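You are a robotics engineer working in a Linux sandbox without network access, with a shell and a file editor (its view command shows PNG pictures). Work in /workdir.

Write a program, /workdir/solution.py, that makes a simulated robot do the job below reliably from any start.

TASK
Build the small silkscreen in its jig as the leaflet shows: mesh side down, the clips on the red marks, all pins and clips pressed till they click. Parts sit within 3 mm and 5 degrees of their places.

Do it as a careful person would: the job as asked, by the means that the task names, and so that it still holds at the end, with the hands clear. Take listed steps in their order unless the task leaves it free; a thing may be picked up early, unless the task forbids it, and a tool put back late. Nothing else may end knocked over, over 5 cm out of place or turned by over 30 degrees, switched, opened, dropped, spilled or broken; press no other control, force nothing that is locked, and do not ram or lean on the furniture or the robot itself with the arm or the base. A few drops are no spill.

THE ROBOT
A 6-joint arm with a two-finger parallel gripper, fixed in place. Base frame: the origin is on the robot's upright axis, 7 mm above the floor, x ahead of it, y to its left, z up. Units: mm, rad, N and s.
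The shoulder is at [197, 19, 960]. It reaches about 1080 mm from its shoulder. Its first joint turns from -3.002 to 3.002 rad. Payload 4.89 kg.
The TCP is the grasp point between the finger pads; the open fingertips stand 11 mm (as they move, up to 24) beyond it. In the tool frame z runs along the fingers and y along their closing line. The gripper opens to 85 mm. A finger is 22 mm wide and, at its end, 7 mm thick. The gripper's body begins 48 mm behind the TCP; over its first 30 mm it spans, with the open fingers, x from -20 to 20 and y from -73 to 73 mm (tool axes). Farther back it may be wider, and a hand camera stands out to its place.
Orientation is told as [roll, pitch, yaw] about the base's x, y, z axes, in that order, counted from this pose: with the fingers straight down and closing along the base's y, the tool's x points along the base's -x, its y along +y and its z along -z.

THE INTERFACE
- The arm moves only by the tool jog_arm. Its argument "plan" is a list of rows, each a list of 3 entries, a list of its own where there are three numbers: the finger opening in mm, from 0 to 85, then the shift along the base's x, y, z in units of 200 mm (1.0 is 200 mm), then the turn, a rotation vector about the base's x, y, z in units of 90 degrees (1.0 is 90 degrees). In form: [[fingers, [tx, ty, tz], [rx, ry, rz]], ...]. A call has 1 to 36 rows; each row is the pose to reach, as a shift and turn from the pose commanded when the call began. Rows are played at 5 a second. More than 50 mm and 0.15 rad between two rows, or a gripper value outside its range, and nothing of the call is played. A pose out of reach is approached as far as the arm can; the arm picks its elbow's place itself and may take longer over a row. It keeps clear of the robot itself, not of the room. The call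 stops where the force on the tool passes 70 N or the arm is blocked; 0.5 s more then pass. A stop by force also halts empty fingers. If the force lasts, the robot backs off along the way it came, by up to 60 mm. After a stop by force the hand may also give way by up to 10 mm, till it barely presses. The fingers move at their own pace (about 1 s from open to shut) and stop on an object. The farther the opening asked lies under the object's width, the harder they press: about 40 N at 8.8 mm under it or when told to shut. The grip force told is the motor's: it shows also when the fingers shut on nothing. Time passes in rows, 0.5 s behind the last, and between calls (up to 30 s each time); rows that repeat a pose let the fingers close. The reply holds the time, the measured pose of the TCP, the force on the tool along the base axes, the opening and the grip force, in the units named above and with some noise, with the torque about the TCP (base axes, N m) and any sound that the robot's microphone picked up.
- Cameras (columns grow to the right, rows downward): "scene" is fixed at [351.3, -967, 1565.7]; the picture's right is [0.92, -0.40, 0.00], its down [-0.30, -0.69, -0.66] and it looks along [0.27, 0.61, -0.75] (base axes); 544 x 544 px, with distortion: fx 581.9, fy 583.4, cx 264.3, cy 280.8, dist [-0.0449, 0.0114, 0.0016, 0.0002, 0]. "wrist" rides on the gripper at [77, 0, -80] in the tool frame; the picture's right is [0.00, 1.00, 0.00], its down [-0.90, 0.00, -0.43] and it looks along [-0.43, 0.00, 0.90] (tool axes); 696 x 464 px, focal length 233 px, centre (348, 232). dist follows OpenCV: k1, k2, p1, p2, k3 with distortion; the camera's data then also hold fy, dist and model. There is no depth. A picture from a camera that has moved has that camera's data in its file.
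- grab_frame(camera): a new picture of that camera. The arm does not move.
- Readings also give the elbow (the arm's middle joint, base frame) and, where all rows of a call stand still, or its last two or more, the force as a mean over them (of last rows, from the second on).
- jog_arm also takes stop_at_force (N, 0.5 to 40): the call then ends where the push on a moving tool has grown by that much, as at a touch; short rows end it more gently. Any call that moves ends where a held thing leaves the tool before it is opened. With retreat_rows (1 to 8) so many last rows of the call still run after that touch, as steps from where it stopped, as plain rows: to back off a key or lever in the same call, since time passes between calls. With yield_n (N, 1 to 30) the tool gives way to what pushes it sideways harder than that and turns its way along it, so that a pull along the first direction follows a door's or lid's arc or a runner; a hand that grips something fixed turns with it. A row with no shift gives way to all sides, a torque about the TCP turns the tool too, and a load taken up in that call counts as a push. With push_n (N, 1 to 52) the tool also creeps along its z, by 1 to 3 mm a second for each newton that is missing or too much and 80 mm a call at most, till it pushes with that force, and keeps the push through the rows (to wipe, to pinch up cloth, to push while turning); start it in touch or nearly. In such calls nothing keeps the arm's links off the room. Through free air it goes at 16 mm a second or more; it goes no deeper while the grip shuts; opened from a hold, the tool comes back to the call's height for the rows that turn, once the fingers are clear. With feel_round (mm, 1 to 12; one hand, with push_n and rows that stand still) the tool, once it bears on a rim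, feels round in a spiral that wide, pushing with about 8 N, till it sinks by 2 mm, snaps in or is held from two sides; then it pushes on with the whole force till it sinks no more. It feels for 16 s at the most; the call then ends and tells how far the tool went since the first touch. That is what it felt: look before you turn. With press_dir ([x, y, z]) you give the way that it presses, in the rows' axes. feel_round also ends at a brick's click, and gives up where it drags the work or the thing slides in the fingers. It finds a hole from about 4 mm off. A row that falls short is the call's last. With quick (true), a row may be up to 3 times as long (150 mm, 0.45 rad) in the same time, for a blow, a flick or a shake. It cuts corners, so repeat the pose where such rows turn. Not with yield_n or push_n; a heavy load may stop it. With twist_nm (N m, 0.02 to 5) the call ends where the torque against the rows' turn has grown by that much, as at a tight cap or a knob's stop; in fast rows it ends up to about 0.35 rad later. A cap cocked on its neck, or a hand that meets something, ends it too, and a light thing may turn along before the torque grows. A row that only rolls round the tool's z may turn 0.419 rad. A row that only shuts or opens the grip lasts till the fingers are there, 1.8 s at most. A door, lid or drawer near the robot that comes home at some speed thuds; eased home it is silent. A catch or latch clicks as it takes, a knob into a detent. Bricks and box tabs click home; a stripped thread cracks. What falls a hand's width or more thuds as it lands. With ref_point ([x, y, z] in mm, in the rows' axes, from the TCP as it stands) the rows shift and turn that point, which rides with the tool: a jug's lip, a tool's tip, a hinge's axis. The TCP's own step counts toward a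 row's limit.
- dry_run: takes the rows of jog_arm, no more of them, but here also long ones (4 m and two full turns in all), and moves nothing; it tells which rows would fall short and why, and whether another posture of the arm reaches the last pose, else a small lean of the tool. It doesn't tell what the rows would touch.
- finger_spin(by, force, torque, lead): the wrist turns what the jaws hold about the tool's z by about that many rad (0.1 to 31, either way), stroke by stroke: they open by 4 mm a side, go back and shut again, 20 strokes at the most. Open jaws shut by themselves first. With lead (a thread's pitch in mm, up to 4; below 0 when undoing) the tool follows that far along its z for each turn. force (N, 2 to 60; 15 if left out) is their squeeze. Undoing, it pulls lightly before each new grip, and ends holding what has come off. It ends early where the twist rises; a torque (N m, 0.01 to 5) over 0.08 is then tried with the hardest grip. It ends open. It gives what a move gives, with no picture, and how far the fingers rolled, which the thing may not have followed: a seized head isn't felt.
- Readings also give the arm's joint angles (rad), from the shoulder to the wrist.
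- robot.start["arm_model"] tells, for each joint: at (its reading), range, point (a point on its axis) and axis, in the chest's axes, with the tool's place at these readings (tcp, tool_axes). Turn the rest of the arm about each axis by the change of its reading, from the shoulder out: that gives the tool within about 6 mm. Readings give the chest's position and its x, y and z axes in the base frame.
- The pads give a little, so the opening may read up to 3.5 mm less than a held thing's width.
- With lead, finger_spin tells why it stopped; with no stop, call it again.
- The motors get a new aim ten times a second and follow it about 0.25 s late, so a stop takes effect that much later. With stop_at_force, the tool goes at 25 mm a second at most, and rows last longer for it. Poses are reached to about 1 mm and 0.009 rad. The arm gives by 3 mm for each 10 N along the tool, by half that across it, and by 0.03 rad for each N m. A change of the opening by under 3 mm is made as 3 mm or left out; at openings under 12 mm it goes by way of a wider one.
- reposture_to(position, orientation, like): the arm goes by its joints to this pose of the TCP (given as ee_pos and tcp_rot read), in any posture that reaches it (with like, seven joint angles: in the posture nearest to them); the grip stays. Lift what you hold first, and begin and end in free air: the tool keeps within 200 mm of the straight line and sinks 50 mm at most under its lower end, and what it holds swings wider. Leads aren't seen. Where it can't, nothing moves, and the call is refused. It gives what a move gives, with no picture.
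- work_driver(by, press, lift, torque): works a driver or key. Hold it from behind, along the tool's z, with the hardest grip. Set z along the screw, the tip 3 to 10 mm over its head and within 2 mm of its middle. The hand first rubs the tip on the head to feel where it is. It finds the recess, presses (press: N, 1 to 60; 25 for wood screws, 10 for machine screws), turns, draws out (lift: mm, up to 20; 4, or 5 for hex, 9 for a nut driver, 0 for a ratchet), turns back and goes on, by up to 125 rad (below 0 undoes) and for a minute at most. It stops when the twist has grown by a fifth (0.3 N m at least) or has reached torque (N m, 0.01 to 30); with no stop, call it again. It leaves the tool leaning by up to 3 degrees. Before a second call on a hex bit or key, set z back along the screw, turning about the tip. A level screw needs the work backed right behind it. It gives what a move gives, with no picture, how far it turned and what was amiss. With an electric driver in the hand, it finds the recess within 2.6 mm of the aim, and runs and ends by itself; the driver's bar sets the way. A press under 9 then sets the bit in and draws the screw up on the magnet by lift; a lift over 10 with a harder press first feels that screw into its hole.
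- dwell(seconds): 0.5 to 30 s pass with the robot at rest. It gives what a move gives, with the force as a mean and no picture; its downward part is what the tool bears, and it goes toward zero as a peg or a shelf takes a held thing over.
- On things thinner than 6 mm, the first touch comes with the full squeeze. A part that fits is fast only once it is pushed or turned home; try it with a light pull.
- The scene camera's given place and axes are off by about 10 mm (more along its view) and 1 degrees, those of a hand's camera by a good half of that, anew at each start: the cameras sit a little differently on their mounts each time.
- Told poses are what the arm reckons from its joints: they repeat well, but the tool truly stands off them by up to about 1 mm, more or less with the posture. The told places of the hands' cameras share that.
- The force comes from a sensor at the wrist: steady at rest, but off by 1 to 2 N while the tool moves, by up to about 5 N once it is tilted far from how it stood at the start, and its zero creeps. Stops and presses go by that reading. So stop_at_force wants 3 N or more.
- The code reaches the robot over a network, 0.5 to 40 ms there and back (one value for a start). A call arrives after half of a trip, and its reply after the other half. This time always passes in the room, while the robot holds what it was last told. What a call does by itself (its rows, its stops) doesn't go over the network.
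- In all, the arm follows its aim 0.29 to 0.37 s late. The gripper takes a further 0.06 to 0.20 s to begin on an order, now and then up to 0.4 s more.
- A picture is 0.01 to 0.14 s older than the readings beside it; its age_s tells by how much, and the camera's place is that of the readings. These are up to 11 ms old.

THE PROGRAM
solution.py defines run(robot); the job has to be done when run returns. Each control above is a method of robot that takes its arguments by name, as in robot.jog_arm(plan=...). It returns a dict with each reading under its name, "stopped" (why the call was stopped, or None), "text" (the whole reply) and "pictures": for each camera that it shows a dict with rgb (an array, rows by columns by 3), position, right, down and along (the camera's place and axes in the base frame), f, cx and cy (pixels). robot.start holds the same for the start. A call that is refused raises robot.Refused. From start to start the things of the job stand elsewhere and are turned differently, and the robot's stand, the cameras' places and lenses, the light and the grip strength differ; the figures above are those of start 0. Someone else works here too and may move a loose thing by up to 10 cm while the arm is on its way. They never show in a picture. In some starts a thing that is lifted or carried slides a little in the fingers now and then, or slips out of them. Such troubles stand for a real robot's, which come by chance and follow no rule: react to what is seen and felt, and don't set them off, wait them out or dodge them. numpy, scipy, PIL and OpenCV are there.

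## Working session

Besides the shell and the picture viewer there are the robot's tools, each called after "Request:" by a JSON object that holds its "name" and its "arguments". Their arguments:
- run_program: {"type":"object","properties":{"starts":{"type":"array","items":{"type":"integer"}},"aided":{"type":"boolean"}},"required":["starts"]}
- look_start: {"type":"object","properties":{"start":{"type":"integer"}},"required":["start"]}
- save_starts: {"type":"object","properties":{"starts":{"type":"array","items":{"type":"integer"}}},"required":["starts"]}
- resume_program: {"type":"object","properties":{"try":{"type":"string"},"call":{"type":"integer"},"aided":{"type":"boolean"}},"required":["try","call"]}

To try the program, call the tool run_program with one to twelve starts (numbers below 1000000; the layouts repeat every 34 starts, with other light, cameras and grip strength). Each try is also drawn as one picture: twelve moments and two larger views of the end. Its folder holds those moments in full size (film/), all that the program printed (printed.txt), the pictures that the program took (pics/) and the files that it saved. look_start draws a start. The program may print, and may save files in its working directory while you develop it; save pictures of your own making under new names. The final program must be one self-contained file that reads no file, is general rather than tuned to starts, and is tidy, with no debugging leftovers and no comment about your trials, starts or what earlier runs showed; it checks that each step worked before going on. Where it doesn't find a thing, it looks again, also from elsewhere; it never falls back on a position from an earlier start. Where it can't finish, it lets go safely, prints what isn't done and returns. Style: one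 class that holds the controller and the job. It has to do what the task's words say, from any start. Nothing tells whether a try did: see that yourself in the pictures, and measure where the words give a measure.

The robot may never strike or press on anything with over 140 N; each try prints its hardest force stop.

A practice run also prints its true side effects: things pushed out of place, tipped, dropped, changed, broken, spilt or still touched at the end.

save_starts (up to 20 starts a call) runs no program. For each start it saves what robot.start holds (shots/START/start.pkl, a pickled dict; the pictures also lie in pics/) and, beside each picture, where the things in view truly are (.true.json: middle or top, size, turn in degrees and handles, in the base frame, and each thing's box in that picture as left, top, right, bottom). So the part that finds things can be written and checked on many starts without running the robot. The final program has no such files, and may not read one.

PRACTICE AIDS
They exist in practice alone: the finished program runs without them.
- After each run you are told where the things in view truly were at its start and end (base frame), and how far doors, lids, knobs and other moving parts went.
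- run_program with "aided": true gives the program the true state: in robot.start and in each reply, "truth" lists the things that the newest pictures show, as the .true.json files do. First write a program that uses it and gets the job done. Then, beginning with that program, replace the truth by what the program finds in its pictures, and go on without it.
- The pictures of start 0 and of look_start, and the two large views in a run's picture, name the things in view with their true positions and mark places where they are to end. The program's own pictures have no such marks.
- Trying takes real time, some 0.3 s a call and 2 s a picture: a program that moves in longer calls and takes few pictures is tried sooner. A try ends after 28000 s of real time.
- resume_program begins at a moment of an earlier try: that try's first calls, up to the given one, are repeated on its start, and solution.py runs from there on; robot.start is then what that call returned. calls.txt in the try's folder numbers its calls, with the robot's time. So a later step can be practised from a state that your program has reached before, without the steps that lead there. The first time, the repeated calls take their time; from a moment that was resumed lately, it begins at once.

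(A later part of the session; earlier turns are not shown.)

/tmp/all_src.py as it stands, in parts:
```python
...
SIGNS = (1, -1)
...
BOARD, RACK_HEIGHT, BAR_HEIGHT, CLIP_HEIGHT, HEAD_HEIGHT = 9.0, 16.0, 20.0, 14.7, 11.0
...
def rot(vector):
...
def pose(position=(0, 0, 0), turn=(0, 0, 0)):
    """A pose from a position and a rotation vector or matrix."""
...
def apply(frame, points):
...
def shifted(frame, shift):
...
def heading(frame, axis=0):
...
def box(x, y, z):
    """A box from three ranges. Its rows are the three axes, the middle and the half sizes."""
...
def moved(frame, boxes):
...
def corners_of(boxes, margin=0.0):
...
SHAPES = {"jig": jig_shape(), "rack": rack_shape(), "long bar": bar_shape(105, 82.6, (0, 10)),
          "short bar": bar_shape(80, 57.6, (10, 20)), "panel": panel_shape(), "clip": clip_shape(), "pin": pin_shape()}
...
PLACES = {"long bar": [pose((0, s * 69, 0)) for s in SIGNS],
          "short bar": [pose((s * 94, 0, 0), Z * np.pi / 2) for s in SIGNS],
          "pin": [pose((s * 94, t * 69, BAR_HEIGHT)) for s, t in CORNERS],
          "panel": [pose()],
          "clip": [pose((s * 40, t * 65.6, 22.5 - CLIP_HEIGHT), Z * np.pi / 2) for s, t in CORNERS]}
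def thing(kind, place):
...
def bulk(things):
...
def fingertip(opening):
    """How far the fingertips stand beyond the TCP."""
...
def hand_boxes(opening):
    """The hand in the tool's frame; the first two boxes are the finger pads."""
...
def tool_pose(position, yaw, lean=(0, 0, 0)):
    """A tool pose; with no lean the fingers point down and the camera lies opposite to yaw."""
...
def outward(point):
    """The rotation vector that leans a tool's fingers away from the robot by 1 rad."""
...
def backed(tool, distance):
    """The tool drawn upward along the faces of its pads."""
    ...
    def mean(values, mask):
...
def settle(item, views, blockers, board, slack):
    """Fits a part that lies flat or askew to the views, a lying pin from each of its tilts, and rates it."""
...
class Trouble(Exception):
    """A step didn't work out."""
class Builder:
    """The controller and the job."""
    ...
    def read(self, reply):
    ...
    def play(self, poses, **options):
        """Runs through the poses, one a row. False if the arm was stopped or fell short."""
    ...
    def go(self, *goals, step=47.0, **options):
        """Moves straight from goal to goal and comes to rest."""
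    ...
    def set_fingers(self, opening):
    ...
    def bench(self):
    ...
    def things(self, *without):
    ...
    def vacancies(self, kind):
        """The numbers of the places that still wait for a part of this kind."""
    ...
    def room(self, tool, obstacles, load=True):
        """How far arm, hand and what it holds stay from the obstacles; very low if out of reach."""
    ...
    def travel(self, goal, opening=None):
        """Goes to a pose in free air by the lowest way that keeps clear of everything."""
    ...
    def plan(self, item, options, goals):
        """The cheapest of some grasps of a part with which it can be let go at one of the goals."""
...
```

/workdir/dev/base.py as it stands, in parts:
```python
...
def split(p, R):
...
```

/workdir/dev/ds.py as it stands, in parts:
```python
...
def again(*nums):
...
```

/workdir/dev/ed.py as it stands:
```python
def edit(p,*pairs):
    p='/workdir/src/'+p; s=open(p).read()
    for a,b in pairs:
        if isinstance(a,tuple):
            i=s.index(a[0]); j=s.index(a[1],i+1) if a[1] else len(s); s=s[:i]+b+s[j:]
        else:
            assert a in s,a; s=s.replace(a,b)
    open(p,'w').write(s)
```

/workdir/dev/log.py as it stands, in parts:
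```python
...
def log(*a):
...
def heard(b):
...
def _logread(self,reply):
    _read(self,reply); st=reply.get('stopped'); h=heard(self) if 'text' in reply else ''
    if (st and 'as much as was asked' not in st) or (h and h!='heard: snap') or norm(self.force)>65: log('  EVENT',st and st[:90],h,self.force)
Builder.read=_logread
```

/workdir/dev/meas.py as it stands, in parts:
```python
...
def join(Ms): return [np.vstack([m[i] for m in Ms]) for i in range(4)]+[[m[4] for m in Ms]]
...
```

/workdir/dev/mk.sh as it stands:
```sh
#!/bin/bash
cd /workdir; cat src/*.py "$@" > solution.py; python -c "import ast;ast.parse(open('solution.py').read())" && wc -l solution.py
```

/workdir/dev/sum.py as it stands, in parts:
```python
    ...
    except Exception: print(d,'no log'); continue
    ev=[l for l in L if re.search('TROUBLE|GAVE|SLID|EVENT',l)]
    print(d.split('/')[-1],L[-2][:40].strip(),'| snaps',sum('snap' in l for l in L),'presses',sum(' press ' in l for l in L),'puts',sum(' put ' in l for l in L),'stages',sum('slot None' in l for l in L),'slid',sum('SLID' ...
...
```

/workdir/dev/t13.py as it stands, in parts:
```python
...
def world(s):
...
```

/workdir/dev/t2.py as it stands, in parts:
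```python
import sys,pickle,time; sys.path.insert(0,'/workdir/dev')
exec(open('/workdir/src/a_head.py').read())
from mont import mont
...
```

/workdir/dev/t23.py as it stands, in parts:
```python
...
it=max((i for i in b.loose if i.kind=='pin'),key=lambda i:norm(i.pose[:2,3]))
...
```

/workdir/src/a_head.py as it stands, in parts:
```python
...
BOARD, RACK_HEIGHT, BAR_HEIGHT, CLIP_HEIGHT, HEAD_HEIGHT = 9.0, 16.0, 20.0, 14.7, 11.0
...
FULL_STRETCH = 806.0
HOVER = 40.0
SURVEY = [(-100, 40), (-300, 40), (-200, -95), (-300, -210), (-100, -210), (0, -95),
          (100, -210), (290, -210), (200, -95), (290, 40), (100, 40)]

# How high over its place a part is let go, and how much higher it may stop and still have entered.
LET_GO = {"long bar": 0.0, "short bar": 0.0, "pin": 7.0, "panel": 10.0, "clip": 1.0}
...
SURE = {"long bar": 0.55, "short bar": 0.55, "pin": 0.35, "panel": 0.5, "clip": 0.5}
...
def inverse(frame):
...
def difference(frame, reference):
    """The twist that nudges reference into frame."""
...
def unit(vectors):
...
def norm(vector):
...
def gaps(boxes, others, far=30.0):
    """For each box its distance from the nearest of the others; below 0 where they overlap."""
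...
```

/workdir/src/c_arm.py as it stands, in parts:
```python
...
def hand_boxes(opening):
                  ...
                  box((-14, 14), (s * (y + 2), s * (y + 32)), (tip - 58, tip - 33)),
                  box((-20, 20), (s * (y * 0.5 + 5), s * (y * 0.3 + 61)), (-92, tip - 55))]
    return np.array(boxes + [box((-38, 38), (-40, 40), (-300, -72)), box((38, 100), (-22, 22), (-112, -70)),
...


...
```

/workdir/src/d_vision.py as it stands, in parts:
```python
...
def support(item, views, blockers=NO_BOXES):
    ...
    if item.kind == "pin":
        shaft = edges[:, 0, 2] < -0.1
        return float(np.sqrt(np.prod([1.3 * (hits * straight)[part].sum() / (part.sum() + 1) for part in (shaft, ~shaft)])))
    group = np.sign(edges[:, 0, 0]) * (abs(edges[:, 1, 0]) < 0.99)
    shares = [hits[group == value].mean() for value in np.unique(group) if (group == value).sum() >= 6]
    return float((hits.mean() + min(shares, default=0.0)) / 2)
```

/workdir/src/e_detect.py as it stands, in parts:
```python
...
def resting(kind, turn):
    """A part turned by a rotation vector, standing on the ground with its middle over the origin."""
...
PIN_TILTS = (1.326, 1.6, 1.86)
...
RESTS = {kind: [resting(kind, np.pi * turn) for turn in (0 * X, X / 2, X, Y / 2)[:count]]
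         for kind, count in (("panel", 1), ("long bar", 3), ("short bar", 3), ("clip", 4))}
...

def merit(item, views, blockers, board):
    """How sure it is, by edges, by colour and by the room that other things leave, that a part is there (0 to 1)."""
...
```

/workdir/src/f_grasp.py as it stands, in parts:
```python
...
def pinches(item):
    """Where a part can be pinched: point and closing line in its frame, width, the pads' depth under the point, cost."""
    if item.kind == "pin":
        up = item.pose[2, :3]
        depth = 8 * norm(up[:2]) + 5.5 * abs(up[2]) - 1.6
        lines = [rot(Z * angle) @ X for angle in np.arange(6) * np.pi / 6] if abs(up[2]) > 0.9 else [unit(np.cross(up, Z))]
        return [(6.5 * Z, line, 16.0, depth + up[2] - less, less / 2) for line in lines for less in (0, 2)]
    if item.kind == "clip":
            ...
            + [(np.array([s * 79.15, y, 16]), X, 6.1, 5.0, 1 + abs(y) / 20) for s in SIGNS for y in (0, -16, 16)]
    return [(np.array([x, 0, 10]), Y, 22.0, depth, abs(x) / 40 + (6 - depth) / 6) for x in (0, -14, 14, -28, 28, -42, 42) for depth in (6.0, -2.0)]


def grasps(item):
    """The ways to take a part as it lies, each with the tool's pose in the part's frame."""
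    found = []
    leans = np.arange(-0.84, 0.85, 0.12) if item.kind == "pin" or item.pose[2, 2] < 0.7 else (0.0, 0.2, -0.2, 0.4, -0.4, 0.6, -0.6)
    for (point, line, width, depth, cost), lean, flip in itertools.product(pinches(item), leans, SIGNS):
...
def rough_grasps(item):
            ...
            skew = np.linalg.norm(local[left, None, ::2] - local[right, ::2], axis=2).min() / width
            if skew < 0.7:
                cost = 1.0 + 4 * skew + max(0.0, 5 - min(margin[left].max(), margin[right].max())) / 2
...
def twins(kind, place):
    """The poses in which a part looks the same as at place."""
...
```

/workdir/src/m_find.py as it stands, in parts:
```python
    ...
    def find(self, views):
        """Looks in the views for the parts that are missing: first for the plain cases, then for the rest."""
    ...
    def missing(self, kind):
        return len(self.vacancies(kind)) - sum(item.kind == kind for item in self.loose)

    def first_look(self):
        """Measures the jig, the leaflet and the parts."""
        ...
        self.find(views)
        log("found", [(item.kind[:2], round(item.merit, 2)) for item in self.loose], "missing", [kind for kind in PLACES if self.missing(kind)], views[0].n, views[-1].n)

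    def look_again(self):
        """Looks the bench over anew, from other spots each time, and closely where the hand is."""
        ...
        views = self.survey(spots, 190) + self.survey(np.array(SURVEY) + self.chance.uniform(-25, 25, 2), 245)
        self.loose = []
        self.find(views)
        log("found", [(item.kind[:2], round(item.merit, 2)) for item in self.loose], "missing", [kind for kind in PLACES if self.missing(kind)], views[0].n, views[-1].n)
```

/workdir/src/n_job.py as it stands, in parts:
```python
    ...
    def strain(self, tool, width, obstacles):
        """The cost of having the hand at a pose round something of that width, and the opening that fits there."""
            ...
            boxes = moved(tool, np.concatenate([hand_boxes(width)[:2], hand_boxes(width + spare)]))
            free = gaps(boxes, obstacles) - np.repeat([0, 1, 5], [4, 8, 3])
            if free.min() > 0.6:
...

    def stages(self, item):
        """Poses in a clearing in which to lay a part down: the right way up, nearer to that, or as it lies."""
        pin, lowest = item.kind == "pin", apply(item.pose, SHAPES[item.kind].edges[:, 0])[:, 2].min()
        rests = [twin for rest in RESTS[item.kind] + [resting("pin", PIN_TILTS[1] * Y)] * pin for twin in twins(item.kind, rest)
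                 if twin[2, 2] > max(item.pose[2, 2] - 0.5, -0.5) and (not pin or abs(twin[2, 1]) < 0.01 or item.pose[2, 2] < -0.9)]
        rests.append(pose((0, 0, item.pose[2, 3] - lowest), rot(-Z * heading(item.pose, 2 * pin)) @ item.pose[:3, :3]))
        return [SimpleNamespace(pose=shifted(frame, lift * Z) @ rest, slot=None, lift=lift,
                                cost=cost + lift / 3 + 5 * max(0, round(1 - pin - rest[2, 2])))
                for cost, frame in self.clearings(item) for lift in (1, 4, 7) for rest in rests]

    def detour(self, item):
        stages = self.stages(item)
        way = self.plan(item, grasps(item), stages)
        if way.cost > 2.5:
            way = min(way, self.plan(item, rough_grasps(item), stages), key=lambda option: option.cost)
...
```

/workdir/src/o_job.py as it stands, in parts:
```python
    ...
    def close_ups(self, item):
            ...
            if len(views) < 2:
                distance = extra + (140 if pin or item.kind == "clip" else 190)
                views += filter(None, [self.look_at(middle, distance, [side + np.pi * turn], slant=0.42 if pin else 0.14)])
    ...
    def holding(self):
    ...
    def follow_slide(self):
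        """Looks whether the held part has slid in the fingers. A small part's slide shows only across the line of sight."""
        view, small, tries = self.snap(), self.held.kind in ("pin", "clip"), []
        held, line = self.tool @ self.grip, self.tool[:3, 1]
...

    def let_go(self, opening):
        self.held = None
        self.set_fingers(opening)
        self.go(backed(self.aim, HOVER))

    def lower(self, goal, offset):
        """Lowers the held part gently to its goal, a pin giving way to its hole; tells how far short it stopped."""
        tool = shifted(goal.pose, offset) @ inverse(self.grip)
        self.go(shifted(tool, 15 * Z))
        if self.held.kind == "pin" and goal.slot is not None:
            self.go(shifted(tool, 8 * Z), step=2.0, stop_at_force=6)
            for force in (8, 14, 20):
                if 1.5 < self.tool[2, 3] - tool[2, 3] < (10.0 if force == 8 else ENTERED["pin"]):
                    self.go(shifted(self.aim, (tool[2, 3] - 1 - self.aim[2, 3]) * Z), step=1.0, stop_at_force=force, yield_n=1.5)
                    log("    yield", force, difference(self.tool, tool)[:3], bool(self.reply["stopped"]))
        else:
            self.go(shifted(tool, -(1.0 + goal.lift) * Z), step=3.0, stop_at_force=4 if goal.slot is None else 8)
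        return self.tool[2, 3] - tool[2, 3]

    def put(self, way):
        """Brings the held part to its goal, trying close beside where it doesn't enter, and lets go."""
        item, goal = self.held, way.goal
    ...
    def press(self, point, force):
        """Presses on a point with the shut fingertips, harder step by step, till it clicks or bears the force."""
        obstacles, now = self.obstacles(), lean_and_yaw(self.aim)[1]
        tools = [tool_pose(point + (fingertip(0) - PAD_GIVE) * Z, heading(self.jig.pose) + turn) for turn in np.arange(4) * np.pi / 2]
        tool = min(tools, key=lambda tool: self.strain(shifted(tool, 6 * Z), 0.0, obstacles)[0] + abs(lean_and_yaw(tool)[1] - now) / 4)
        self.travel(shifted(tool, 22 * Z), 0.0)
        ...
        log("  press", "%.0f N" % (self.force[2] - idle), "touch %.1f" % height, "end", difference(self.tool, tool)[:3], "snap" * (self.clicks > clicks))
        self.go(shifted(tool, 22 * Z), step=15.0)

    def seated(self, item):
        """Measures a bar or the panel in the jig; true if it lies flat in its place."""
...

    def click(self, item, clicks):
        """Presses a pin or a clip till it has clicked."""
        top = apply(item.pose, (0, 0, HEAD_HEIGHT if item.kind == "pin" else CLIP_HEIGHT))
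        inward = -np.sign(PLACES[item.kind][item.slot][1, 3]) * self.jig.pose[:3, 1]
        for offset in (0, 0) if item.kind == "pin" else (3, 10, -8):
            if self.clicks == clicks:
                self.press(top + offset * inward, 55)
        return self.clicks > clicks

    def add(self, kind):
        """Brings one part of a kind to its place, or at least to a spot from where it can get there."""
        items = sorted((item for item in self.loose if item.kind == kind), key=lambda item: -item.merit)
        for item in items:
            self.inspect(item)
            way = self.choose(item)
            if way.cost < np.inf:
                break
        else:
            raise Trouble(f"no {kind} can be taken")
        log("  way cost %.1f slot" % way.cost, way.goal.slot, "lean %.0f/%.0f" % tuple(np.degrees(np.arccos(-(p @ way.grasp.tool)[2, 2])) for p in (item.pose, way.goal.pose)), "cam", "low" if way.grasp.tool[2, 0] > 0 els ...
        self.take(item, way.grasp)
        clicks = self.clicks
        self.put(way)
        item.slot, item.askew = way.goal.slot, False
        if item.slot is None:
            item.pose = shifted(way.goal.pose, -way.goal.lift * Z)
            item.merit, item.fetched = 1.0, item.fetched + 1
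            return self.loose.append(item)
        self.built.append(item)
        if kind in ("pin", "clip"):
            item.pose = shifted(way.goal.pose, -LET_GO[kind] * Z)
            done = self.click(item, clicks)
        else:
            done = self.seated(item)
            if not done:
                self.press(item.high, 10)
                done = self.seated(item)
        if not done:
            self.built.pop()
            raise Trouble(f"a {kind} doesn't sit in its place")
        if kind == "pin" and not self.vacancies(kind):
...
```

```bash
cd /workdir && cat runs/0{1[3-6],20}_start*/log.txt | grep sits | sed 's/\[ */[/g' | python -c "
import sys,re,numpy as np
Y=[]
for l in sys.stdin:
    v=[float(x) for x in re.findall(r'\[([^\]]*)\]',l)[1].split()]
    if abs(abs(v[1])-69)<4: Y.append(abs(v[1])-69)
print(len(Y),np.percentile(Y,[0,2,10,50,90,100]))"
cat > /tmp/e.py <<'E'
exec(open('/workdir/dev/ed.py').read())
edit('d_vision.py',(('        shaft = edges[:, 0, 2] < -0.1','    group = np.sign'),'''        shaft = edges[:, 0, 2] < -0.1
        shares = [1.3 * (hits * straight)[part].sum() / (part.sum() + 1) for part in (shaft, ~shaft) if part.sum() > 3]
        return float(np.sqrt(shares[0] * shares[-1])) if shares else 0.0
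'''))
edit('e_detect.py',('''    if item.kind == "pin":
        shine''','''    if in_hole(item):
        return float(sure)
    if item.kind == "pin":
        shine'''),
('def merit(','''def in_hole(item):
    """Whether this is a pin with its head up, as it can only stand in a hole."""
    return item.kind == "pin" and item.pose[2, 2] > 0.9


def merit('''))
edit('f_grasp.py',
('''        return [(6.5 * Z, line''','''        if up[2] < -0.9:
            return [(-8 * Z, line, 8.0, 6.0, 0.0) for line in lines]
        return [(6.5 * Z, line'''),
(('    return [(np.array([x, 0, 10]), Y, 22.0','\n\ndef grasps'),'''    line, width = (Y, 22.0) if abs(item.pose[2, 1]) < 0.7 else (Z, BAR_HEIGHT)
    return [(np.array([x, 0, 10]), line, width, depth, abs(x) / 40 + (6 - depth) / 6)
            for x in (0, -14, 14, -28, 28, -42, 42) for depth in (6.0, -2.0 if item.pose[2, 2] > 0.7 else -4.0)]
'''))
edit('c_arm.py',('''                  box((-20, 20), (s * (y * 0.5 + 5), s * (y * 0.3 + 61)), (-92, tip - 55))]''','''                  box((-20, 20), (s * (y * 0.5 + 5), s * (y * 0.65 + 46)), (-92, tip - 55)),
                  box((-20, 20), (s * (y * 0.5 + 5), s * (y * 0.3 + 61)), (-92, tip - 68))]'''))
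edit('n_job.py',('[4, 8, 3]','[4, 10, 3]'),
(('    def stages(','    def detour'),'''    def stages(self, item):
        """Poses in a clearing in which to let a part go: the right way up, tipping toward that, or as it lies."""
        pin, lowest = item.kind == "pin", apply(item.pose, SHAPES[item.kind].edges[:, 0])[:, 2].min()
        tipping = [tilt * Y for tilt in PIN_TILTS[1:]] if pin else [s * (0.6 + side) * X for s in SIGNS for side in (0, np.pi / 2)]
        rests = RESTS[item.kind] + [resting(item.kind, turn) for turn in tipping if pin or item.kind.endswith("bar")]
        rests = [twin for rest in rests for twin in twins(item.kind, rest)
                 if twin[2, 2] > max(item.pose[2, 2] - 0.5, -0.6) and (not pin or abs(twin[2, 1]) < 0.01 or item.pose[2, 2] < -0.9)]
        if not item.fetched:
            rests.append(pose((0, 0, item.pose[2, 3] - lowest), rot(-Z * heading(item.pose, 2 * pin)) @ item.pose[:3, :3]))
        return [SimpleNamespace(pose=shifted(frame, lift * Z) @ rest, slot=None, lift=lift,
                                cost=cost + lift / 3 + 7 * int(1.3 - pin - rest[2, 2]))
                for cost, frame in self.clearings(item) for lift in (1, 4, 7) for rest in rests]

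'''))
E
python /tmp/e.py; cat dev/lib.py | head -12
cat > dev/t24.py <<'E'
exec(open('/workdir/dev/t13.py').read().split('def job')[0])
def job(a):
    s,kind,k=a
    b=world(s); it=[i for i in b.loose if i.kind==kind][0]
    for kk in PLACES:
        if kk==kind: break
        for o in [o for o in b.loose if o.kind==kk]:
            b.loose=[x for x in b.loose if x is not o]; o.slot=b.vacancies(kk)[0]; o.pose=b.place_of(kk,o.slot); b.built.append(o)
    it.pose=pose((*it.pose[:2,3],b.bench()),Z*heading(it.pose))@RESTS[kind][k]; t=time.time()
    w=b.choose(it)
    if w.cost==np.inf: return f'{a} none'
    return f'{a} cost {w.cost:.1f} slot {w.goal.slot} up {it.pose[2,2]:.2f}->{w.goal.pose[2,2]:.2f} lift {w.goal.lift} exact {w.grasp.exact} w {w.grasp.width:.0f} rel {w.release:.0f} lean {np.degrees(np.arccos(-(it.pose@w.grasp.tool)[2,2]*.9999)):.0f}/{np.degrees(np.arccos(-(w.goal.pose@w.grasp.tool)[2,2]*.9999)):.0f} {time.time()-t:.0f}s'
with Pool(2) as p: print('\n'.join(p.map(job,[(s,kind,k) for s in (3,7) for kind,k in (('long bar',1),('long bar',2),('short bar',1),('short bar',2),('clip',1),('clip',2),('clip',3),('pin',1))])))
E
python dev/t24.py; python dev/t23.py | tail -3 | head -1
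```

```text
import sys,glob,pickle,time,json,os
sys.path.insert(0,'/workdir/dev')
from mont import mont
_src=''.join(open(_f).read() for _f in sorted(glob.glob('/workdir/src/*.py'))); open('/tmp/all_src.py','w').write(_src); exec(compile(_src,'/tmp/all_src.py','exec'))
np.set_printoptions(precision=3,suppress=True,linewidth=170)
def oldviews(run):
    out=[]
    for f in sorted(glob.glob(f'/workdir/runs/{run}/v*.pkl')):
        r=pickle.load(open(f,'rb'))
        if r['pic']['rgb'].shape[1]==696: out.append(make_view(r['pic'],pose(r['p'],r['R']),r['g']))
    return out
def show(view,items=(),S=1.5,blockers=np.zeros((0,5,3)),hand=False,radius=1.5,crop=None,half=60):
(3, 'long bar', 1) cost 12.3 slot None up 0.00->0.00 lift 1 exact True w 20 rel 36 lean 1/1 27s
(3, 'long bar', 2) cost 19.3 slot None up -1.00->-1.00 lift 1 exact True w 22 rel 38 lean 1/1 46s
(3, 'short bar', 1) cost 12.3 slot None up 0.00->0.00 lift 1 exact True w 20 rel 36 lean 1/1 20s
(3, 'short bar', 2) cost 19.3 slot None up -1.00->-1.00 lift 1 exact True w 22 rel 38 lean 1/1 42s
(3, 'clip', 1) cost 12.9 slot None up 0.00->0.00 lift 1 exact True w 36 rel 52 lean 14/14 1s
(3, 'clip', 2) cost 15.8 slot None up -1.00->0.00 lift 1 exact True w 24 rel 40 lean 48/42 1s
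(3, 'clip', 3) cost 10.7 slot None up 0.00->1.00 lift 7 exact True w 24 rel 40 lean 48/42 1s
(3, 'pin', 1) cost 6.8 slot None up -1.00->-0.29 lift 1 exact True w 8 rel 24 lean 41/32 16s
(7, 'long bar', 1) cost 12.3 slot None up 0.00->0.00 lift 1 exact True w 20 rel 36 lean 1/1 13s
(7, 'long bar', 2) cost 19.3 slot None up -1.00->-1.00 lift 1 exact True w 22 rel 38 lean 1/1 17s
(7, 'short bar', 1) cost 12.3 slot None up 0.00->0.00 lift 1 exact True w 20 rel 36 lean 1/1 23s
(7, 'short bar', 2) cost 19.3 slot None up -1.00->-1.00 lift 1 exact True w 22 rel 38 lean 1/1 36s
(7, 'clip', 1) cost 3.8 slot 3 up 0.00->1.00 lift 0.0 exact True w 36 rel 52 lean 48/42 0s
(7, 'clip', 2) cost 15.6 slot None up -1.00->0.00 lift 1 exact True w 24 rel 40 lean 41/49 1s
(7, 'clip', 3) cost 10.5 slot None up 0.00->1.00 lift 7 exact True w 24 rel 40 lean 48/42 1s
(7, 'pin', 1) cost 6.9 slot None up -1.00->-0.29 lift 1 exact True w 8 rel 24 lean 41/32 5s
0Traceback (most recent call last):
  File "<string>", line 5, in <module>
    v=[float(x) for x in re.findall(r'\[([^\]]*)\]',l)[1].split()]
                         ~~~~~~~~~~~~~~~~~~~~~~~~~~~~~^^^
IndexError: list index out of range
```

```bash
cd /workdir && cat > dev/t25.py <<'E'
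exec(open('/workdir/dev/t13.py').read().split('def job')[0])
for k,turn in ((1,0.6),(2,np.pi/2+0.6),(1,0.68),(2,np.pi/2+0.64)):
    it=thing('short bar',RESTS['short bar'][k]); best=[]
    for g in grasps(it):
        tool=resting('short bar',turn*X)@g.tool
        z=corners_of(moved(tool,hand_boxes(g.width+6)))[...,2].min(axis=1)
        best.append((z.min(),z,tool[2,2]))
    print(k,turn,max(best,key=lambda a:a[0])[1:])
E
python dev/t25.py
```

```text
1 0.6 (array([27.624, -0.025, 32.706, 37.788, 47.908, 57.441, 64.782,  2.169,  0.648, -1.612,  3.011,  1.726, 38.107, 51.833, 60.26 ]), np.float64(-0.5646424733950354))
2 2.1707963267948966 (array([28.74 , -0.559, 33.822, 38.904, 49.024, 58.145, 65.485,  1.634,  0.113, -2.147,  2.765,  1.769, 38.32 , 52.047, 60.473]), np.float64(-0.5646424733950354))
1 0.68 (array([27.507,  1.459, 33.167, 38.826, 49.813, 60.925, 69.099,  4.396,  3.835,  3.158,  9.644,  9.692, 46.682, 59.421, 68.521]), np.float64(-0.6287930240184686))
2 2.2107963267948967 (array([28.627,  0.152, 34.001, 39.376, 49.938, 59.868, 67.632,  2.72 ,  1.678,  0.208,  6.048,  5.71 , 42.583, 55.826, 64.597]), np.float64(-0.5971954413623921))
```

```bash
cd /workdir && cat > /tmp/e.py <<'E'
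exec(open('/workdir/dev/ed.py').read())
edit('f_grasp.py',('if item.kind == "pin" or item.pose[2, 2] < 0.7 else','if item.kind in SMALL and item.pose[2, 2] < 0.7 else'),('skew < 0.7','skew < 0.5'))
edit('a_head.py',('# How high over','SMALL = ("pin", "clip")\n# How high over'))
edit('n_job.py',('7 * int(1.3','12 * int(1.3'),
('    def detour(self, item):','''    def stroke(self, item):
        """Start and end of the best stroke of the shut fingertips that pushes a part toward free bench."""
        points, others, obstacles = apply(item.pose, SHAPES[item.kind].edges[:, 0]), self.obstacles(item), self.obstacles()
        middle, best = points.mean(axis=0), (np.inf, None)
        for angle, turn, lean in itertools.product(np.arange(16) * np.pi / 8, np.arange(4) * np.pi / 2, (0, 0.2, 0.4, 0.55, 0.7)):
            push = rot(Z * angle) @ X
            tool = tool_pose(middle, angle + turn, lean * outward(middle)) @ pose(-fingertip(0) * Z)
            tool = shifted(tool, (points[:, 2].min() + 2 - corners_of(moved(tool, hand_boxes(6)[:2]))[..., 2].min()) * Z)
            in_the_way = abs((points - middle) @ np.cross(Z, push)) < 14
            start = shifted(tool, (((points - middle) @ push)[in_the_way].min(initial=0) - 17) * push)
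            end = shifted(start, 45 * push)
            cost = self.strain(start, 0.0, obstacles)[0] + self.strain(end, 0.0, others)[0] + self.chance.uniform(0, 0.5)
            free = [gaps(moved(pose(way * push), bulk([item])), others[:-1]).min() for way in (15, 30, 45)]
            x, y, _ = apply(inverse(self.jig.pose), middle + 45 * push)
            cost += abs(norm(end[:2, 3]) - 650) / 15 - free[-1] / 8 + max(0.0, -170 - y, abs(x) - 270) / 5
            if min(free) > 0 and cost < best[0]:
                best = (cost, (start, end))
        return best[1]

    def detour(self, item):'''))
edit('m_find.py',('''        self.loose = []
        self.find(views)
''','''        self.loose = []
        self.check_jig()
        self.find(views)
'''),
('''    def look_again(self):''','''    def check_jig(self):
        """Looks whether the parts that aren't fast yet still sit in the jig, and whether a pin stands in a hole."""
        fast = {"long bar": "pin", "short bar": "pin", "panel": "clip"}
        for item in self.built[::-1]:
            if item.kind in fast and len(self.vacancies(fast[item.kind])) == 4 and not self.seated(item):
                self.built = [other for other in self.built if other is not item]
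        for slot in [] if self.vacancies("long bar") or self.vacancies("short bar") else self.vacancies("pin"):
            tries = [thing("pin", shifted(self.place_of("pin", slot), rise * Z)) for rise in (0, 6, 11, 15)]
            views = self.close_ups(tries[1])
            for pin in tries:
                pin.askew, pin.slot = True, slot
                settle(pin, views, bulk(self.things()), self.board, 2)
            pin = max(tries, key=lambda pin: pin.merit * in_hole(pin))
            log("  hole", slot, [v.n for v in views], "merit %.2f" % pin.merit, difference(pin.pose, self.place_of("pin", slot))[:5])
            if in_hole(pin) and pin.merit > SURE["pin"]:
                self.loose.append(pin)

    def look_again(self):'''),
('[(item.kind[:2], round(item.merit, 2)) for item in self.loose]','" ".join("%s %.2f" % (item.kind[:2], item.merit) for item in self.loose)'))
edit('o_job.py',
('self.held.kind in ("pin", "clip")','self.held.kind in SMALL'),('if pin or item.kind == "clip" else 190','if item.kind in SMALL else 190'),
(('    def let_go(','    def lower'),'''    def let_go(self, opening):
        """Opens the fingers, rising as much as the lower one would sink, and draws back."""
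        self.held, self.opening = None, opening
        self.play([shifted(self.aim, int((opening - self.width) / 2 * abs(self.aim[2, 1])) * Z)] * 3)
        self.go(backed(self.aim, HOVER))

    def rake(self, item):
        """Pushes a part that can't be taken to where there is more room."""
        stroke = self.stroke(item)
        if not stroke:
            raise Trouble(f"a {item.kind} can't be reached")
        start, end = stroke
        self.travel(shifted(start, HOVER * Z), 0.0)
        self.set_fingers(0.0)
        if self.go(start, step=6.0, stop_at_force=4):
            self.go(end, step=4.0, stop_at_force=6)
        log("  RAKE", difference(self.tool, start)[:3], self.reply["stopped"])
        item.pose = shifted(item.pose, 0.8 * (self.tool[:3, 3] - start[:3, 3]) * (1, 1, 0))
        self.go(shifted(self.aim, HOVER * Z + 0.1 * (start[:3, 3] - end[:3, 3])))

'''),
(('    def click(',None),'''    def click(self, item, clicks):
        """Presses a pin or a clip till it has clicked, or a pin is felt to be home already."""
        top = apply(item.pose, (0, 0, HEAD_HEIGHT if item.kind == "pin" else CLIP_HEIGHT))
        inward = -np.sign(PLACES[item.kind][item.slot][1, 3]) * self.jig.pose[:3, 1]
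        for offset, force in zip((0, 0) if item.kind == "pin" else (3, 10, -8), (55, 60, 60)):
            if self.clicks == clicks and abs(self.press(top + offset * inward, force)) < 1.5 and item.kind == "pin":
                return True
        return self.clicks > clicks

    def secure(self, item, clicks):
        """Makes sure of a part that has been put in its place: by its click, or by a look and a nudge."""
        self.built.append(item)
        done = False
        try:
            done = self.click(item, clicks) if item.kind in SMALL else self.seated(item)
            if not done and item.kind not in SMALL:
                self.press(item.high, 10)
                done = self.seated(item)
        finally:
            if not done:
                self.built.pop()
        if not done:
            raise Trouble(f"a {item.kind} doesn't sit in its place")
        self.setbacks = 0
        if item.kind == "pin" and not self.vacancies("pin"):
            for bar in self.built[:4]:
                self.seated(bar)

    def add(self, kind):
        """Brings one part of a kind to its place, or at least to a spot from where it can get there."""
        items, clicks = sorted((item for item in self.loose if item.kind == kind), key=lambda item: (item.slot is None, -item.merit)), self.clicks
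        if not items:
            raise Trouble(f"a {kind} wasn't found")
        for item in items:
            if item.slot is not None:
                self.loose = [other for other in self.loose if other is not item]
                item.pose = self.place_of(kind, item.slot)
                return self.secure(item, clicks)
            self.inspect(item)
            way = self.choose(item)
            if way.cost < np.inf:
                break
        else:
            return self.rake(item)
        log("  way cost %.1f slot" % way.cost, way.goal.slot, "lean %.0f/%.0f" % tuple(np.degrees(np.arccos(-0.99999 * (p @ way.grasp.tool)[2, 2])) for p in (item.pose, way.goal.pose)), "cam", "low" if way.grasp.tool[2, 0] > 0 else "high", "%.0f %.0f" % (way.grasp.opening, way.release), "" if way.grasp.exact else "ROUGH")
        self.take(item, way.grasp)
        self.put(way)
        item.slot, item.askew = way.goal.slot, False
        if item.slot is None:
            item.pose = shifted(way.goal.pose, -way.goal.lift * Z)
            item.merit, item.fetched = 1.0, item.fetched + 1
            return self.loose.append(item)
        if kind in SMALL:
            item.pose = shifted(way.goal.pose, -LET_GO[kind] * Z)
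        return self.secure(item, clicks)

    # ---- The job ----

    def back_off(self):
        """Lifts the hand clear, and lays back what it still holds."""
        self.go(shifted(self.aim, 30 * Z), stop_at_force=20)
        if self.holding():
            self.travel(shifted(self.held.source, 30 * Z))
            self.go(self.held.source, step=4.0, stop_at_force=5)
            self.let_go(self.held.grasp.opening)
        self.held = None

    def stand_clear(self):
        """Sets down what the hand may still hold, and leaves the hand open well over the bench."""
        if self.holding():
            self.go(shifted(self.aim, (self.bench() - self.aim[2, 3]) * Z), step=5.0, stop_at_force=4)
            self.let_go(self.width + 10)
        self.opening = 85.0
        self.go(shifted(self.aim, 100 * Z - 30 * unit(self.aim[:3, 3] * (1, 1, 0))), stop_at_force=20)

    def undone(self):
        """The kinds of the parts that aren't built in yet, in the leaflet's order."""
        return [kind for kind in PLACES for _ in self.vacancies(kind)]

    def build(self):
        """Adds part after part; after a setback it backs off and looks again."""
        trouble = None
        for _ in range(MOST_STEPS):
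            if not self.undone() or self.setbacks > MOST_SETBACKS:
                break
            try:
                if trouble:
                    self.back_off()
                if self.board is None:
                    self.first_look()
                elif trouble:
                    self.look_again()
                trouble = None
                self.add(self.undone()[0])
            except (Trouble, self.robot.Refused) as error:
                log("TROUBLE", error, self.reply["stopped"], heard(self), self.jig and apply(inverse(self.jig.pose), self.tool[:3, 3]))
                trouble, self.setbacks = error, self.setbacks + 1
        self.stand_clear()
        log("GAVE UP" if self.undone() else "DONE")
        if self.undone():
            print(f"Not done: {', '.join(self.undone())} still to be fitted ({trouble or 'no progress'}).")
        else:
            print("The silkscreen is built.")


def run(robot):
    Builder(robot).build()
'''),
('''        self.go(shifted(tool, 22 * Z), step=15.0)
''','''        self.go(shifted(tool, 22 * Z), step=15.0)
        return height
'''),
('till it clicks or bears the force."""','till it clicks or bears the force.\n\n        Tells how high over the point they first touched something.\n        """'))
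E
python /tmp/e.py; python dev/t24.py | head -8
cat >> dev/t23.py <<'E'
b=world(29); it=max((i for i in b.loose if i.kind=='pin'),key=lambda i:norm(i.pose[:2,3])); t=time.time(); print(b.stroke(it),time.time()-t)
E
python dev/t23.py | tail -7
```

```text
(3, 'long bar', 1) cost 12.5 slot None up 0.00->0.83 lift 7 exact True w 20 rel 30 lean 1/56 18s
(3, 'long bar', 2) cost 24.7 slot None up -1.00->-0.56 lift 7 exact True w 22 rel 28 lean 1/56 28s
(3, 'short bar', 1) cost 12.4 slot None up 0.00->0.83 lift 7 exact True w 20 rel 30 lean 1/56 12s
(3, 'short bar', 2) cost 24.5 slot None up -1.00->-0.56 lift 7 exact True w 22 rel 28 lean 1/56 25s
(3, 'clip', 1) cost 17.9 slot None up 0.00->0.00 lift 1 exact True w 36 rel 52 lean 14/14 1s
(3, 'clip', 2) cost 20.8 slot None up -1.00->0.00 lift 1 exact True w 24 rel 40 lean 48/42 1s
(3, 'clip', 3) cost 10.7 slot None up 0.00->1.00 lift 7 exact True w 24 rel 40 lean 48/42 1s
(3, 'pin', 1) cost 6.8 slot None up -1.00->-0.29 lift 1 exact True w 8 rel 24 lean 41/32 15s
(array([[  -0.611,    0.714,    0.343,  717.777],
       [   0.596,    0.699,   -0.395, -755.194],
       [  -0.521,   -0.037,   -0.853,  769.938],
       [   0.   ,    0.   ,    0.   ,    1.   ]]), array([[  -0.611,    0.714,    0.343,  685.958],
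       [   0.596,    0.699,   -0.395, -723.374],
       [  -0.521,   -0.037,   -0.853,  769.938],
       [   0.   ,    0.   ,    0.   ,    1.   ]])) 0.5856509208679199
```

```bash
cd /workdir && cat > /tmp/e.py <<'E'
exec(open('/workdir/dev/ed.py').read())
edit('a_head.py',('HOVER = 40.0\n','HOVER = 40.0\nMOST_STEPS, MOST_SETBACKS = 50, 7\n'))
edit('m_find.py',('''        self.check_jig()
        self.find(views)
''','''        self.find(views)
        built = len(self.built)
        self.check_jig()
        if len(self.built) < built:
            self.find(views)
'''),('return len(self.vacancies(kind)) - sum(','return len(self.vacancies(kind)) > sum('))
E
python /tmp/e.py
cat > dev/x8.py <<'E'
_todo={'long bar':[0.97*X],'short bar':[0.97*X,(np.pi/2+0.97)*X],'clip':[np.pi/2*Y,np.pi*Y,None,None,None,np.pi/2*X]}
_choose=Builder.choose
_pin=pinches
def _ch(self,item):
    global pinches
    todo=_todo.get(item.kind)
    if todo:
        turn=todo.pop(0)
        if turn is not None:
            if item.kind.endswith('bar'): pinches=lambda it:[(p,l,w,-4.0,c) for p,l,w,d,c in _pin(it)]
            goals=[SimpleNamespace(pose=shifted(f,lift*Z)@tw,slot=None,lift=lift,cost=c+lift/3) for c,f in self.clearings(item) for lift in (1,4,7) for s in SIGNS for tw in twins(item.kind,resting(item.kind,s*turn))]
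            way=self.plan(item,grasps(item),goals); pinches=_pin
            log('EXPERIMENT',item.kind,turn,way.cost)
            if way.cost<np.inf: return way
    return _choose(self,item)
Builder.choose=_ch
MOST_STEPS=38; MOST_SETBACKS=4
E
sed -i "s/TROUBLE|GAVE|SLID|EVENT/TROUBLE|GAVE|SLID|EVENT|RAKE/" dev/sum.py; sed -i "s/(st and 'as much as was asked' not in st)/(st and 'as much as was asked' not in st and 'left the tool' not in st)/" dev/log.py; sed -i "s/re.sub(r'stopped in row \\\\d+: ','',l)/re.sub(r'stopped in row \\\\d+: |; the commanded[^\\\\[]*','',l)/" dev/sum.py; dev/mk.sh dev/log.py dev/x8.py
```

```text
1516 solution.py
```

Request:
{"name": "run_program", "arguments": {"starts": [7,8,29,5], "aided": true}}

```text
start 7: the program ran to its end; ended at 1610 s after 816 calls; force stops 0; side effects: none; picture: runs/021_start7/film.png
truly, at the start (base frame, mm): long frame bar middle [613.0, 206.0, 744.0], turned 176.0 degrees; short frame bar middle [545.0, 350.0, 744.0], turned -69.0 degrees; long frame bar middle [768.0, 269.0, 744.0], turned 7.0 degrees; short frame bar middle [826.0, 342.0, 744.0], turned 172.0 degrees; yellow mesh panel middle [760.0, -148.0, 744.0], turned 3.0 degrees; corner pin middle [642.0, 174.0, 749.0], turned 164.0 degrees; corner pin middle [617.0, 56.0, 742.0], turned -114.0 degrees; corner pin middle [857.0, -37.0, 742.0], turned -4.0 degrees; corner pin middle [550.0, 143.0, 741.0], turned -133.0 degrees; red frame clip middle [635.0, -235.0, 742.0], turned -75.0 degrees; red frame clip middle [550.0, -113.0, 742.0], turned 20.0 degrees; red frame clip middle [529.0, 56.0, 742.0], turned 33.0 degrees; red frame clip middle [786.0, -273.0, 742.0], turned -3.0 degrees; new rubber middle [567.0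, -394.0, 739.0], turned -92.0 degrees; worn rubber middle [745.0, -341.0, 739.0], turned -2.0 degrees
truly, at the end (base frame, mm): 
Not done: clip still to be fitted (the fingers missed a clip).

start 8: the program ran to its end; ended at 2354 s after 740 calls; force stops 0; side effects: none; picture: runs/021_start8/film.png
truly, at the start (base frame, mm): long frame bar middle [714.0, -173.0, 742.0], turned 16.0 degrees; short frame bar middle [453.0, -278.0, 742.0], turned 85.0 degrees; long frame bar middle [697.0, -241.0, 742.0], turned 4.0 degrees; short frame bar middle [547.0, -256.0, 742.0], turned -73.0 degrees; yellow mesh panel middle [687.0, -674.0, 742.0], turned 4.0 degrees; corner pin middle [529.0, -689.0, 739.0], turned -72.0 degrees; corner pin middle [488.0, -535.0, 740.0], turned 152.0 degrees; corner pin middle [582.0, -550.0, 743.0], turned 162.0 degrees; corner pin middle [553.0, -498.0, 739.0], turned 37.0 degrees; red frame clip middle [509.0, -743.0, 740.0], turned 15.0 degrees; red frame clip middle [612.0, -778.0, 740.0], turned -103.0 degrees; red frame clip middle [490.0, -631.0, 740.0], turned -105.0 degrees; red frame clip middle [632.0, -333.0, 740.0], turned 145.0 degrees; green pilot lens middle [608.0, 85.0, 758.0], turned -87.0 degrees; brass thumb nut middle [538.0, 50.0, 740.0], turned -87.0 degrees; red fuse carrier middle [606.0, 125.0, 753.0], turned -87.0 degrees
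truly, at the end (base frame, mm): long frame bar middle [714.0, -169.0, 742.0], turned 16.0 degrees; short frame bar middle [453.0, -278.0, 742.0], turned 85.0 degrees; long frame bar middle [729.0, -267.0, 751.0], turned 86.0 degrees; short frame bar middle [547.0, -256.0, 742.0], turned -73.0 degrees; yellow mesh panel middle [687.0, -674.0, 742.0], turned 4.0 degrees; corner pin middle [529.0, -689.0, 739.0], turned -72.0 degrees; corner pin middle [488.0, -535.0, 740.0], turned 152.0 degrees; corner pin middle [582.0, -550.0, 743.0], turned 162.0 degrees; corner pin middle [553.0, -498.0, 739.0], turned 37.0 degrees; red frame clip middle [509.0, -743.0, 740.0], turned 15.0 degrees; red frame clip middle [612.0, -778.0, 740.0], turned -103.0 degrees; red frame clip middle [490.0, -631.0, 740.0], turned -105.0 degrees; red frame clip middle [632.0, -333.0, 740.0], turned 145.0 degrees; framed glass middle [752.0, -15.0, 738.0], turned 3.0 degrees; silkscreen leaflet middle [971.0, -443.0, 865.0], turned -77.0 degrees
Not done: long bar, long bar, short bar, short bar, pin, pin, pin, pin, panel, clip, clip, clip, clip still to be fitted (no progress).

start 29: the program ran to its end; ended at 923 s after 446 calls; force stops 0; side effects: none; picture: runs/021_start29/film.png
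truly, at the start (base frame, mm): long frame bar middle [725.0, -342.0, 751.0], turned -4.0 degrees; short frame bar middle [546.0, -293.0, 751.0], turned -88.0 degrees; long frame bar middle [744.0, -292.0, 751.0], turned -1.0 degrees; short frame bar middle [589.0, -272.0, 751.0], turned -89.0 degrees; yellow mesh panel middle [803.0, -717.0, 751.0], turned -91.0 degrees; corner pin middle [771.0, -199.0, 748.0], turned -154.0 degrees; corner pin middle [519.0, -561.0, 749.0], turned 107.0 degrees; corner pin middle [528.0, -468.0, 748.0], turned 27.0 degrees; corner pin middle [708.0, -746.0, 748.0], turned 17.0 degrees; red frame clip middle [545.0, -655.0, 748.0], turned -141.0 degrees; red frame clip middle [691.0, -676.0, 748.0], turned -150.0 degrees; red frame clip middle [628.0, -656.0, 748.0], turned 177.0 degrees; red frame clip middle [606.0, -593.0, 748.0], turned -111.0 degrees; brass thumb nut middle [612.0, 35.0, 748.0], turned -89.0 degrees; green pilot lens middle [684.0, 67.0, 766.0], turned -89.0 degrees; brass thumb nut middle [611.0, 91.0, 748.0], turned -89.0 degrees
truly, at the end (base frame, mm): long frame bar middle [675.0, -230.0, 761.0], turned 19.0 degrees; short frame bar middle [546.0, -293.0, 751.0], turned -88.0 degrees; long frame bar middle [806.0, -494.0, 760.0], turned 91.0 degrees; short frame bar middle [589.0, -273.0, 751.0], turned -89.0 degrees; yellow mesh panel middle [803.0, -717.0, 751.0], turned -91.0 degrees; corner pin middle [819.0, -272.0, 749.0], turned 120.0 degrees; corner pin middle [519.0, -561.0, 749.0], turned 107.0 degrees; corner pin middle [528.0, -468.0, 748.0], turned 27.0 degrees; corner pin middle [708.0, -746.0, 748.0], turned 17.0 degrees; red frame clip middle [545.0, -655.0, 748.0], turned -141.0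 degrees; red frame clip middle [691.0, -676.0, 748.0], turned -150.0 degrees; red frame clip middle [628.0, -656.0, 748.0], turned 177.0 degrees; red frame clip middle [606.0, -593.0, 748.0], turned -111.0 degrees; silkscreen leaflet middle [977.0, -408.0, 873.0], turned -87.0 degrees
Not done: long bar, short bar, short bar, pin, pin, pin, pin, panel, clip, clip, clip, clip still to be fitted (a long bar wasn't found).

start 5: the program ran to its end; ended at 1354 s after 719 calls; force stops 0; side effects: none; picture: runs/021_start5/film.png
truly, at the start (base frame, mm): long frame bar middle [227.0, 584.0, 749.0], turned -81.0 degrees; short frame bar middle [150.0, 408.0, 749.0], turned -14.0 degrees; long frame bar middle [95.0, 578.0, 749.0], turned -84.0 degrees; short frame bar middle [152.0, 597.0, 749.0], turned -87.0 degrees; yellow mesh panel middle [593.0, 648.0, 749.0], turned 99.0 degrees; corner pin middle [298.0, 493.0, 746.0], turned 14.0 degrees; corner pin middle [648.0, 511.0, 746.0], turned -33.0 degrees; corner pin middle [514.0, 420.0, 746.0], turned -1.0 degrees; corner pin middle [452.0, 408.0, 746.0], turned 148.0 degrees; red frame clip middle [545.0, 492.0, 747.0], turned 176.0 degrees; red frame clip middle [280.0, 401.0, 747.0], turned -156.0 degrees; red frame clip middle [711.0, 609.0, 747.0], turned -118.0 degrees; red frame clip middle [609.0, 426.0, 747.0], turned -89.0 degrees
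truly, at the end (base frame, mm): 
Not done: clip still to be fitted (the fingers missed a clip).
```

```bash
cd /workdir; cat > dev/lg.sh <<'E'
#!/bin/bash
# usage: lg.sh run from to  (compact log between times)
awk -v a=$2 -v b=$3 '$1>=a && $1<=b' /workdir/runs/$1/log.txt | grep -v "${X:-hover\|in hand\|sits\|yield}" | sed 's/stopped in row [0-9]*: //; s/; the commanded[^[]*/ /; s/  */ /g' | cut -c1-130
E
chmod +x dev/lg.sh; dev/lg.sh 021_start5 0 480 | grep -v "shut\| put"; echo; dev/lg.sh 021_start8 0 330
```

```text
 55 found lo 0.88 lo 0.86 sh 0.86 sh 0.84 cl 0.79 cl 0.75 cl 0.73 cl 0.67 pi 0.70 pi 0.66 pi 0.63 pi 0.53 pa 0.78 missing [] 5 15
 81 inspect long bar [16, 17] merit 0.88 tilt 0.2 [-173.96 -11.21 -8.72] T [-0.1 -0.8 -0.4] tilt 0/0
 81 EXPERIMENT long bar [0.97 0. 0. ] 5.902185615348286
 81 way cost 5.9 slot None lean 0/56 cam low 38 28
 132 inspect long bar [20, 21] merit 0.00 tilt 55.8 [-173.85 26.3 -0.33] T [-2. 10.2 11.6] tilt 4/56
 132 round merit 0.84 tilt 4.2 [-175.67 28.43 6.97] T [-0.3 -0.1 -0. ] tilt 4/4
 132 way cost 0.0 slot 0 lean 11/7 cam low 38 38
 187 inspect long bar [26, 27] merit 0.86 tilt 0.4 [-305.94 -1.69 -8.8 ] T [-0. -0.2 -0.3] tilt 0/0
 187 way cost 0.0 slot 1 lean 0/0 cam low 38 38
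 224 inspect short bar [32, 33] merit 0.92 tilt 0.7 [-247.54 10.95 -9. ] T [ 0.5 -0.9 -0.1] tilt 0/1
 224 EXPERIMENT short bar [0.97 0. 0. ] 5.871137157721692
 224 way cost 5.9 slot None lean 1/56 cam high 38 28
 275 inspect short bar [36, 37] merit 0.18 tilt 55.6 [-287.78 57.87 0.08] T [10.9 3.9 -3.8] tilt 90/56
 275 round merit 0.89 tilt 90.4 [-278.66 60.21 2.1 ] T [ 0.4 -0.2 -0.1] tilt 90/90
 275 EXPERIMENT short bar [2.54 0. 0. ] 5.723387449469872
 275 way cost 5.7 slot None lean 1/56 cam high 36 30
 322 inspect short bar [40, 41] merit 0.15 tilt 145.0 [-287.77 58.41 13.33]
 322 round merit 0.83 tilt 179.7 [-293.38 57.18 10.85]
 322 way cost 24.5 slot None lean 0/56 cam high 38 28
 390 inspect short bar [44, 45] merit 0.02 tilt 124.3 [-271.82 62.92 10.99] T [11.6 3.9 -3.4] tilt 90/124
 390 round merit 0.89 tilt 89.6 [-258.53 66.52 1.92] T [ 0.4 -0.6 -0.1] tilt 90/90
 406 inspect short bar [46, 47] merit 0.88 tilt 89.4 [-258.6 66.58 1.87] T [ 0.5 -0.6 -0. ] tilt 90/89
 406 way cost 12.4 slot None lean 1/56 cam low 36 30
 448 inspect short bar [50, 51] merit 0.02 tilt 34.8 [-276.54 60.12 -2.52] T [11.5 6.3 -4.8] tilt 0/35
 448 round merit 0.89 tilt 0.4 [-270.25 63.85 -8.91] T [ 0.5 -0.6 -0.2] tilt 0/0
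 448 way cost 0.0 slot 0 lean 0/0 cam low 38 38

 55 found lo 0.87 lo 0.85 sh 0.87 sh 0.85 cl 0.82 cl 0.80 cl 0.78 cl 0.75 pi 0.66 pi 0.63 pi 0.63 pi 0.53 pa 0.86 missing [] 5 15
 81 inspect long bar [16, 17] merit 0.93 tilt 0.2 [-233.17 28.31 -8.73] T [ 0.1 -0.5 -0.3] tilt 0/0
 81 EXPERIMENT long bar [0.97 0. 0. ] 5.963964134512325
 81 way cost 6.0 slot None lean 0/56 cam low 38 28
 106 shut short -0.3 22.1 42.1
 114 put (0, 0) short 12.4 [-1.9 1. 4.9]
 127 inspect long bar [20, 21] merit 0.00 tilt 55.8 [-206.27 68.17 0.05] T [-25.9 -7.7 5.3] tilt 180/56
 127 round merit 0.87 tilt 179.1 [-200.42 34.09 20.64] T [-0.6 -0.2 0.4] tilt 180/179
 148 inspect long bar [22, 23] merit 0.90 tilt 179.3 [-200.48 34.12 20.57] T [-0.4 -0.2 0.4] tilt 180/179
 148 way cost 24.6 slot None lean 1/56 cam low 38 28
 178 shut short 0.1 22.1 42.0
 184 put (0, 0) short 7.0 [-2.6 0.3 4.6]
 197 inspect long bar [26, 27] merit 0.00 tilt 124.2 [-206.78 52.53 11.96] T [-0.8 -1.7 3.7] tilt 179/124
 197 round merit 0.89 tilt 179.2 [-205.31 60.53 20.32] T [-0.7 -0.5 -0.3] tilt 179/179
 197 way cost 24.6 slot None lean 0/56 cam low 38 28
 235 shut short 0.1 22.1 41.7
 241 put (0, 0) short 6.6 [-3.1 0.7 2.7]
 254 inspect long bar [30, 31] merit 0.00 tilt 124.2 [-206.18 51.79 12.04] T [ 0.9 -1.1 3.6] tilt 179/124
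 254 round merit 0.89 tilt 179.0 [-205.2 60.61 20.3 ] T [ 0.2 -0.4 -0.3] tilt 179/179
 254 way cost 24.6 slot None lean 1/56 cam low 38 28
 292 shut short 0.2 22.1 41.6
 298 put (0, 0) short 8.0 [-2.8 -0.4 2.9]
 311 inspect long bar [34, 35] merit 0.00 tilt 124.1 [-206.25 51.88 11.95] T [ 0.8 -1.1 3.7] tilt 179/124
 311 round merit 0.91 tilt 179.3 [-205.19 60.68 20.19] T [ 0.2 -0.4 -0.2] tilt 179/179
 311 way cost 24.6 slot None lean 0/56 cam low 38 28
```

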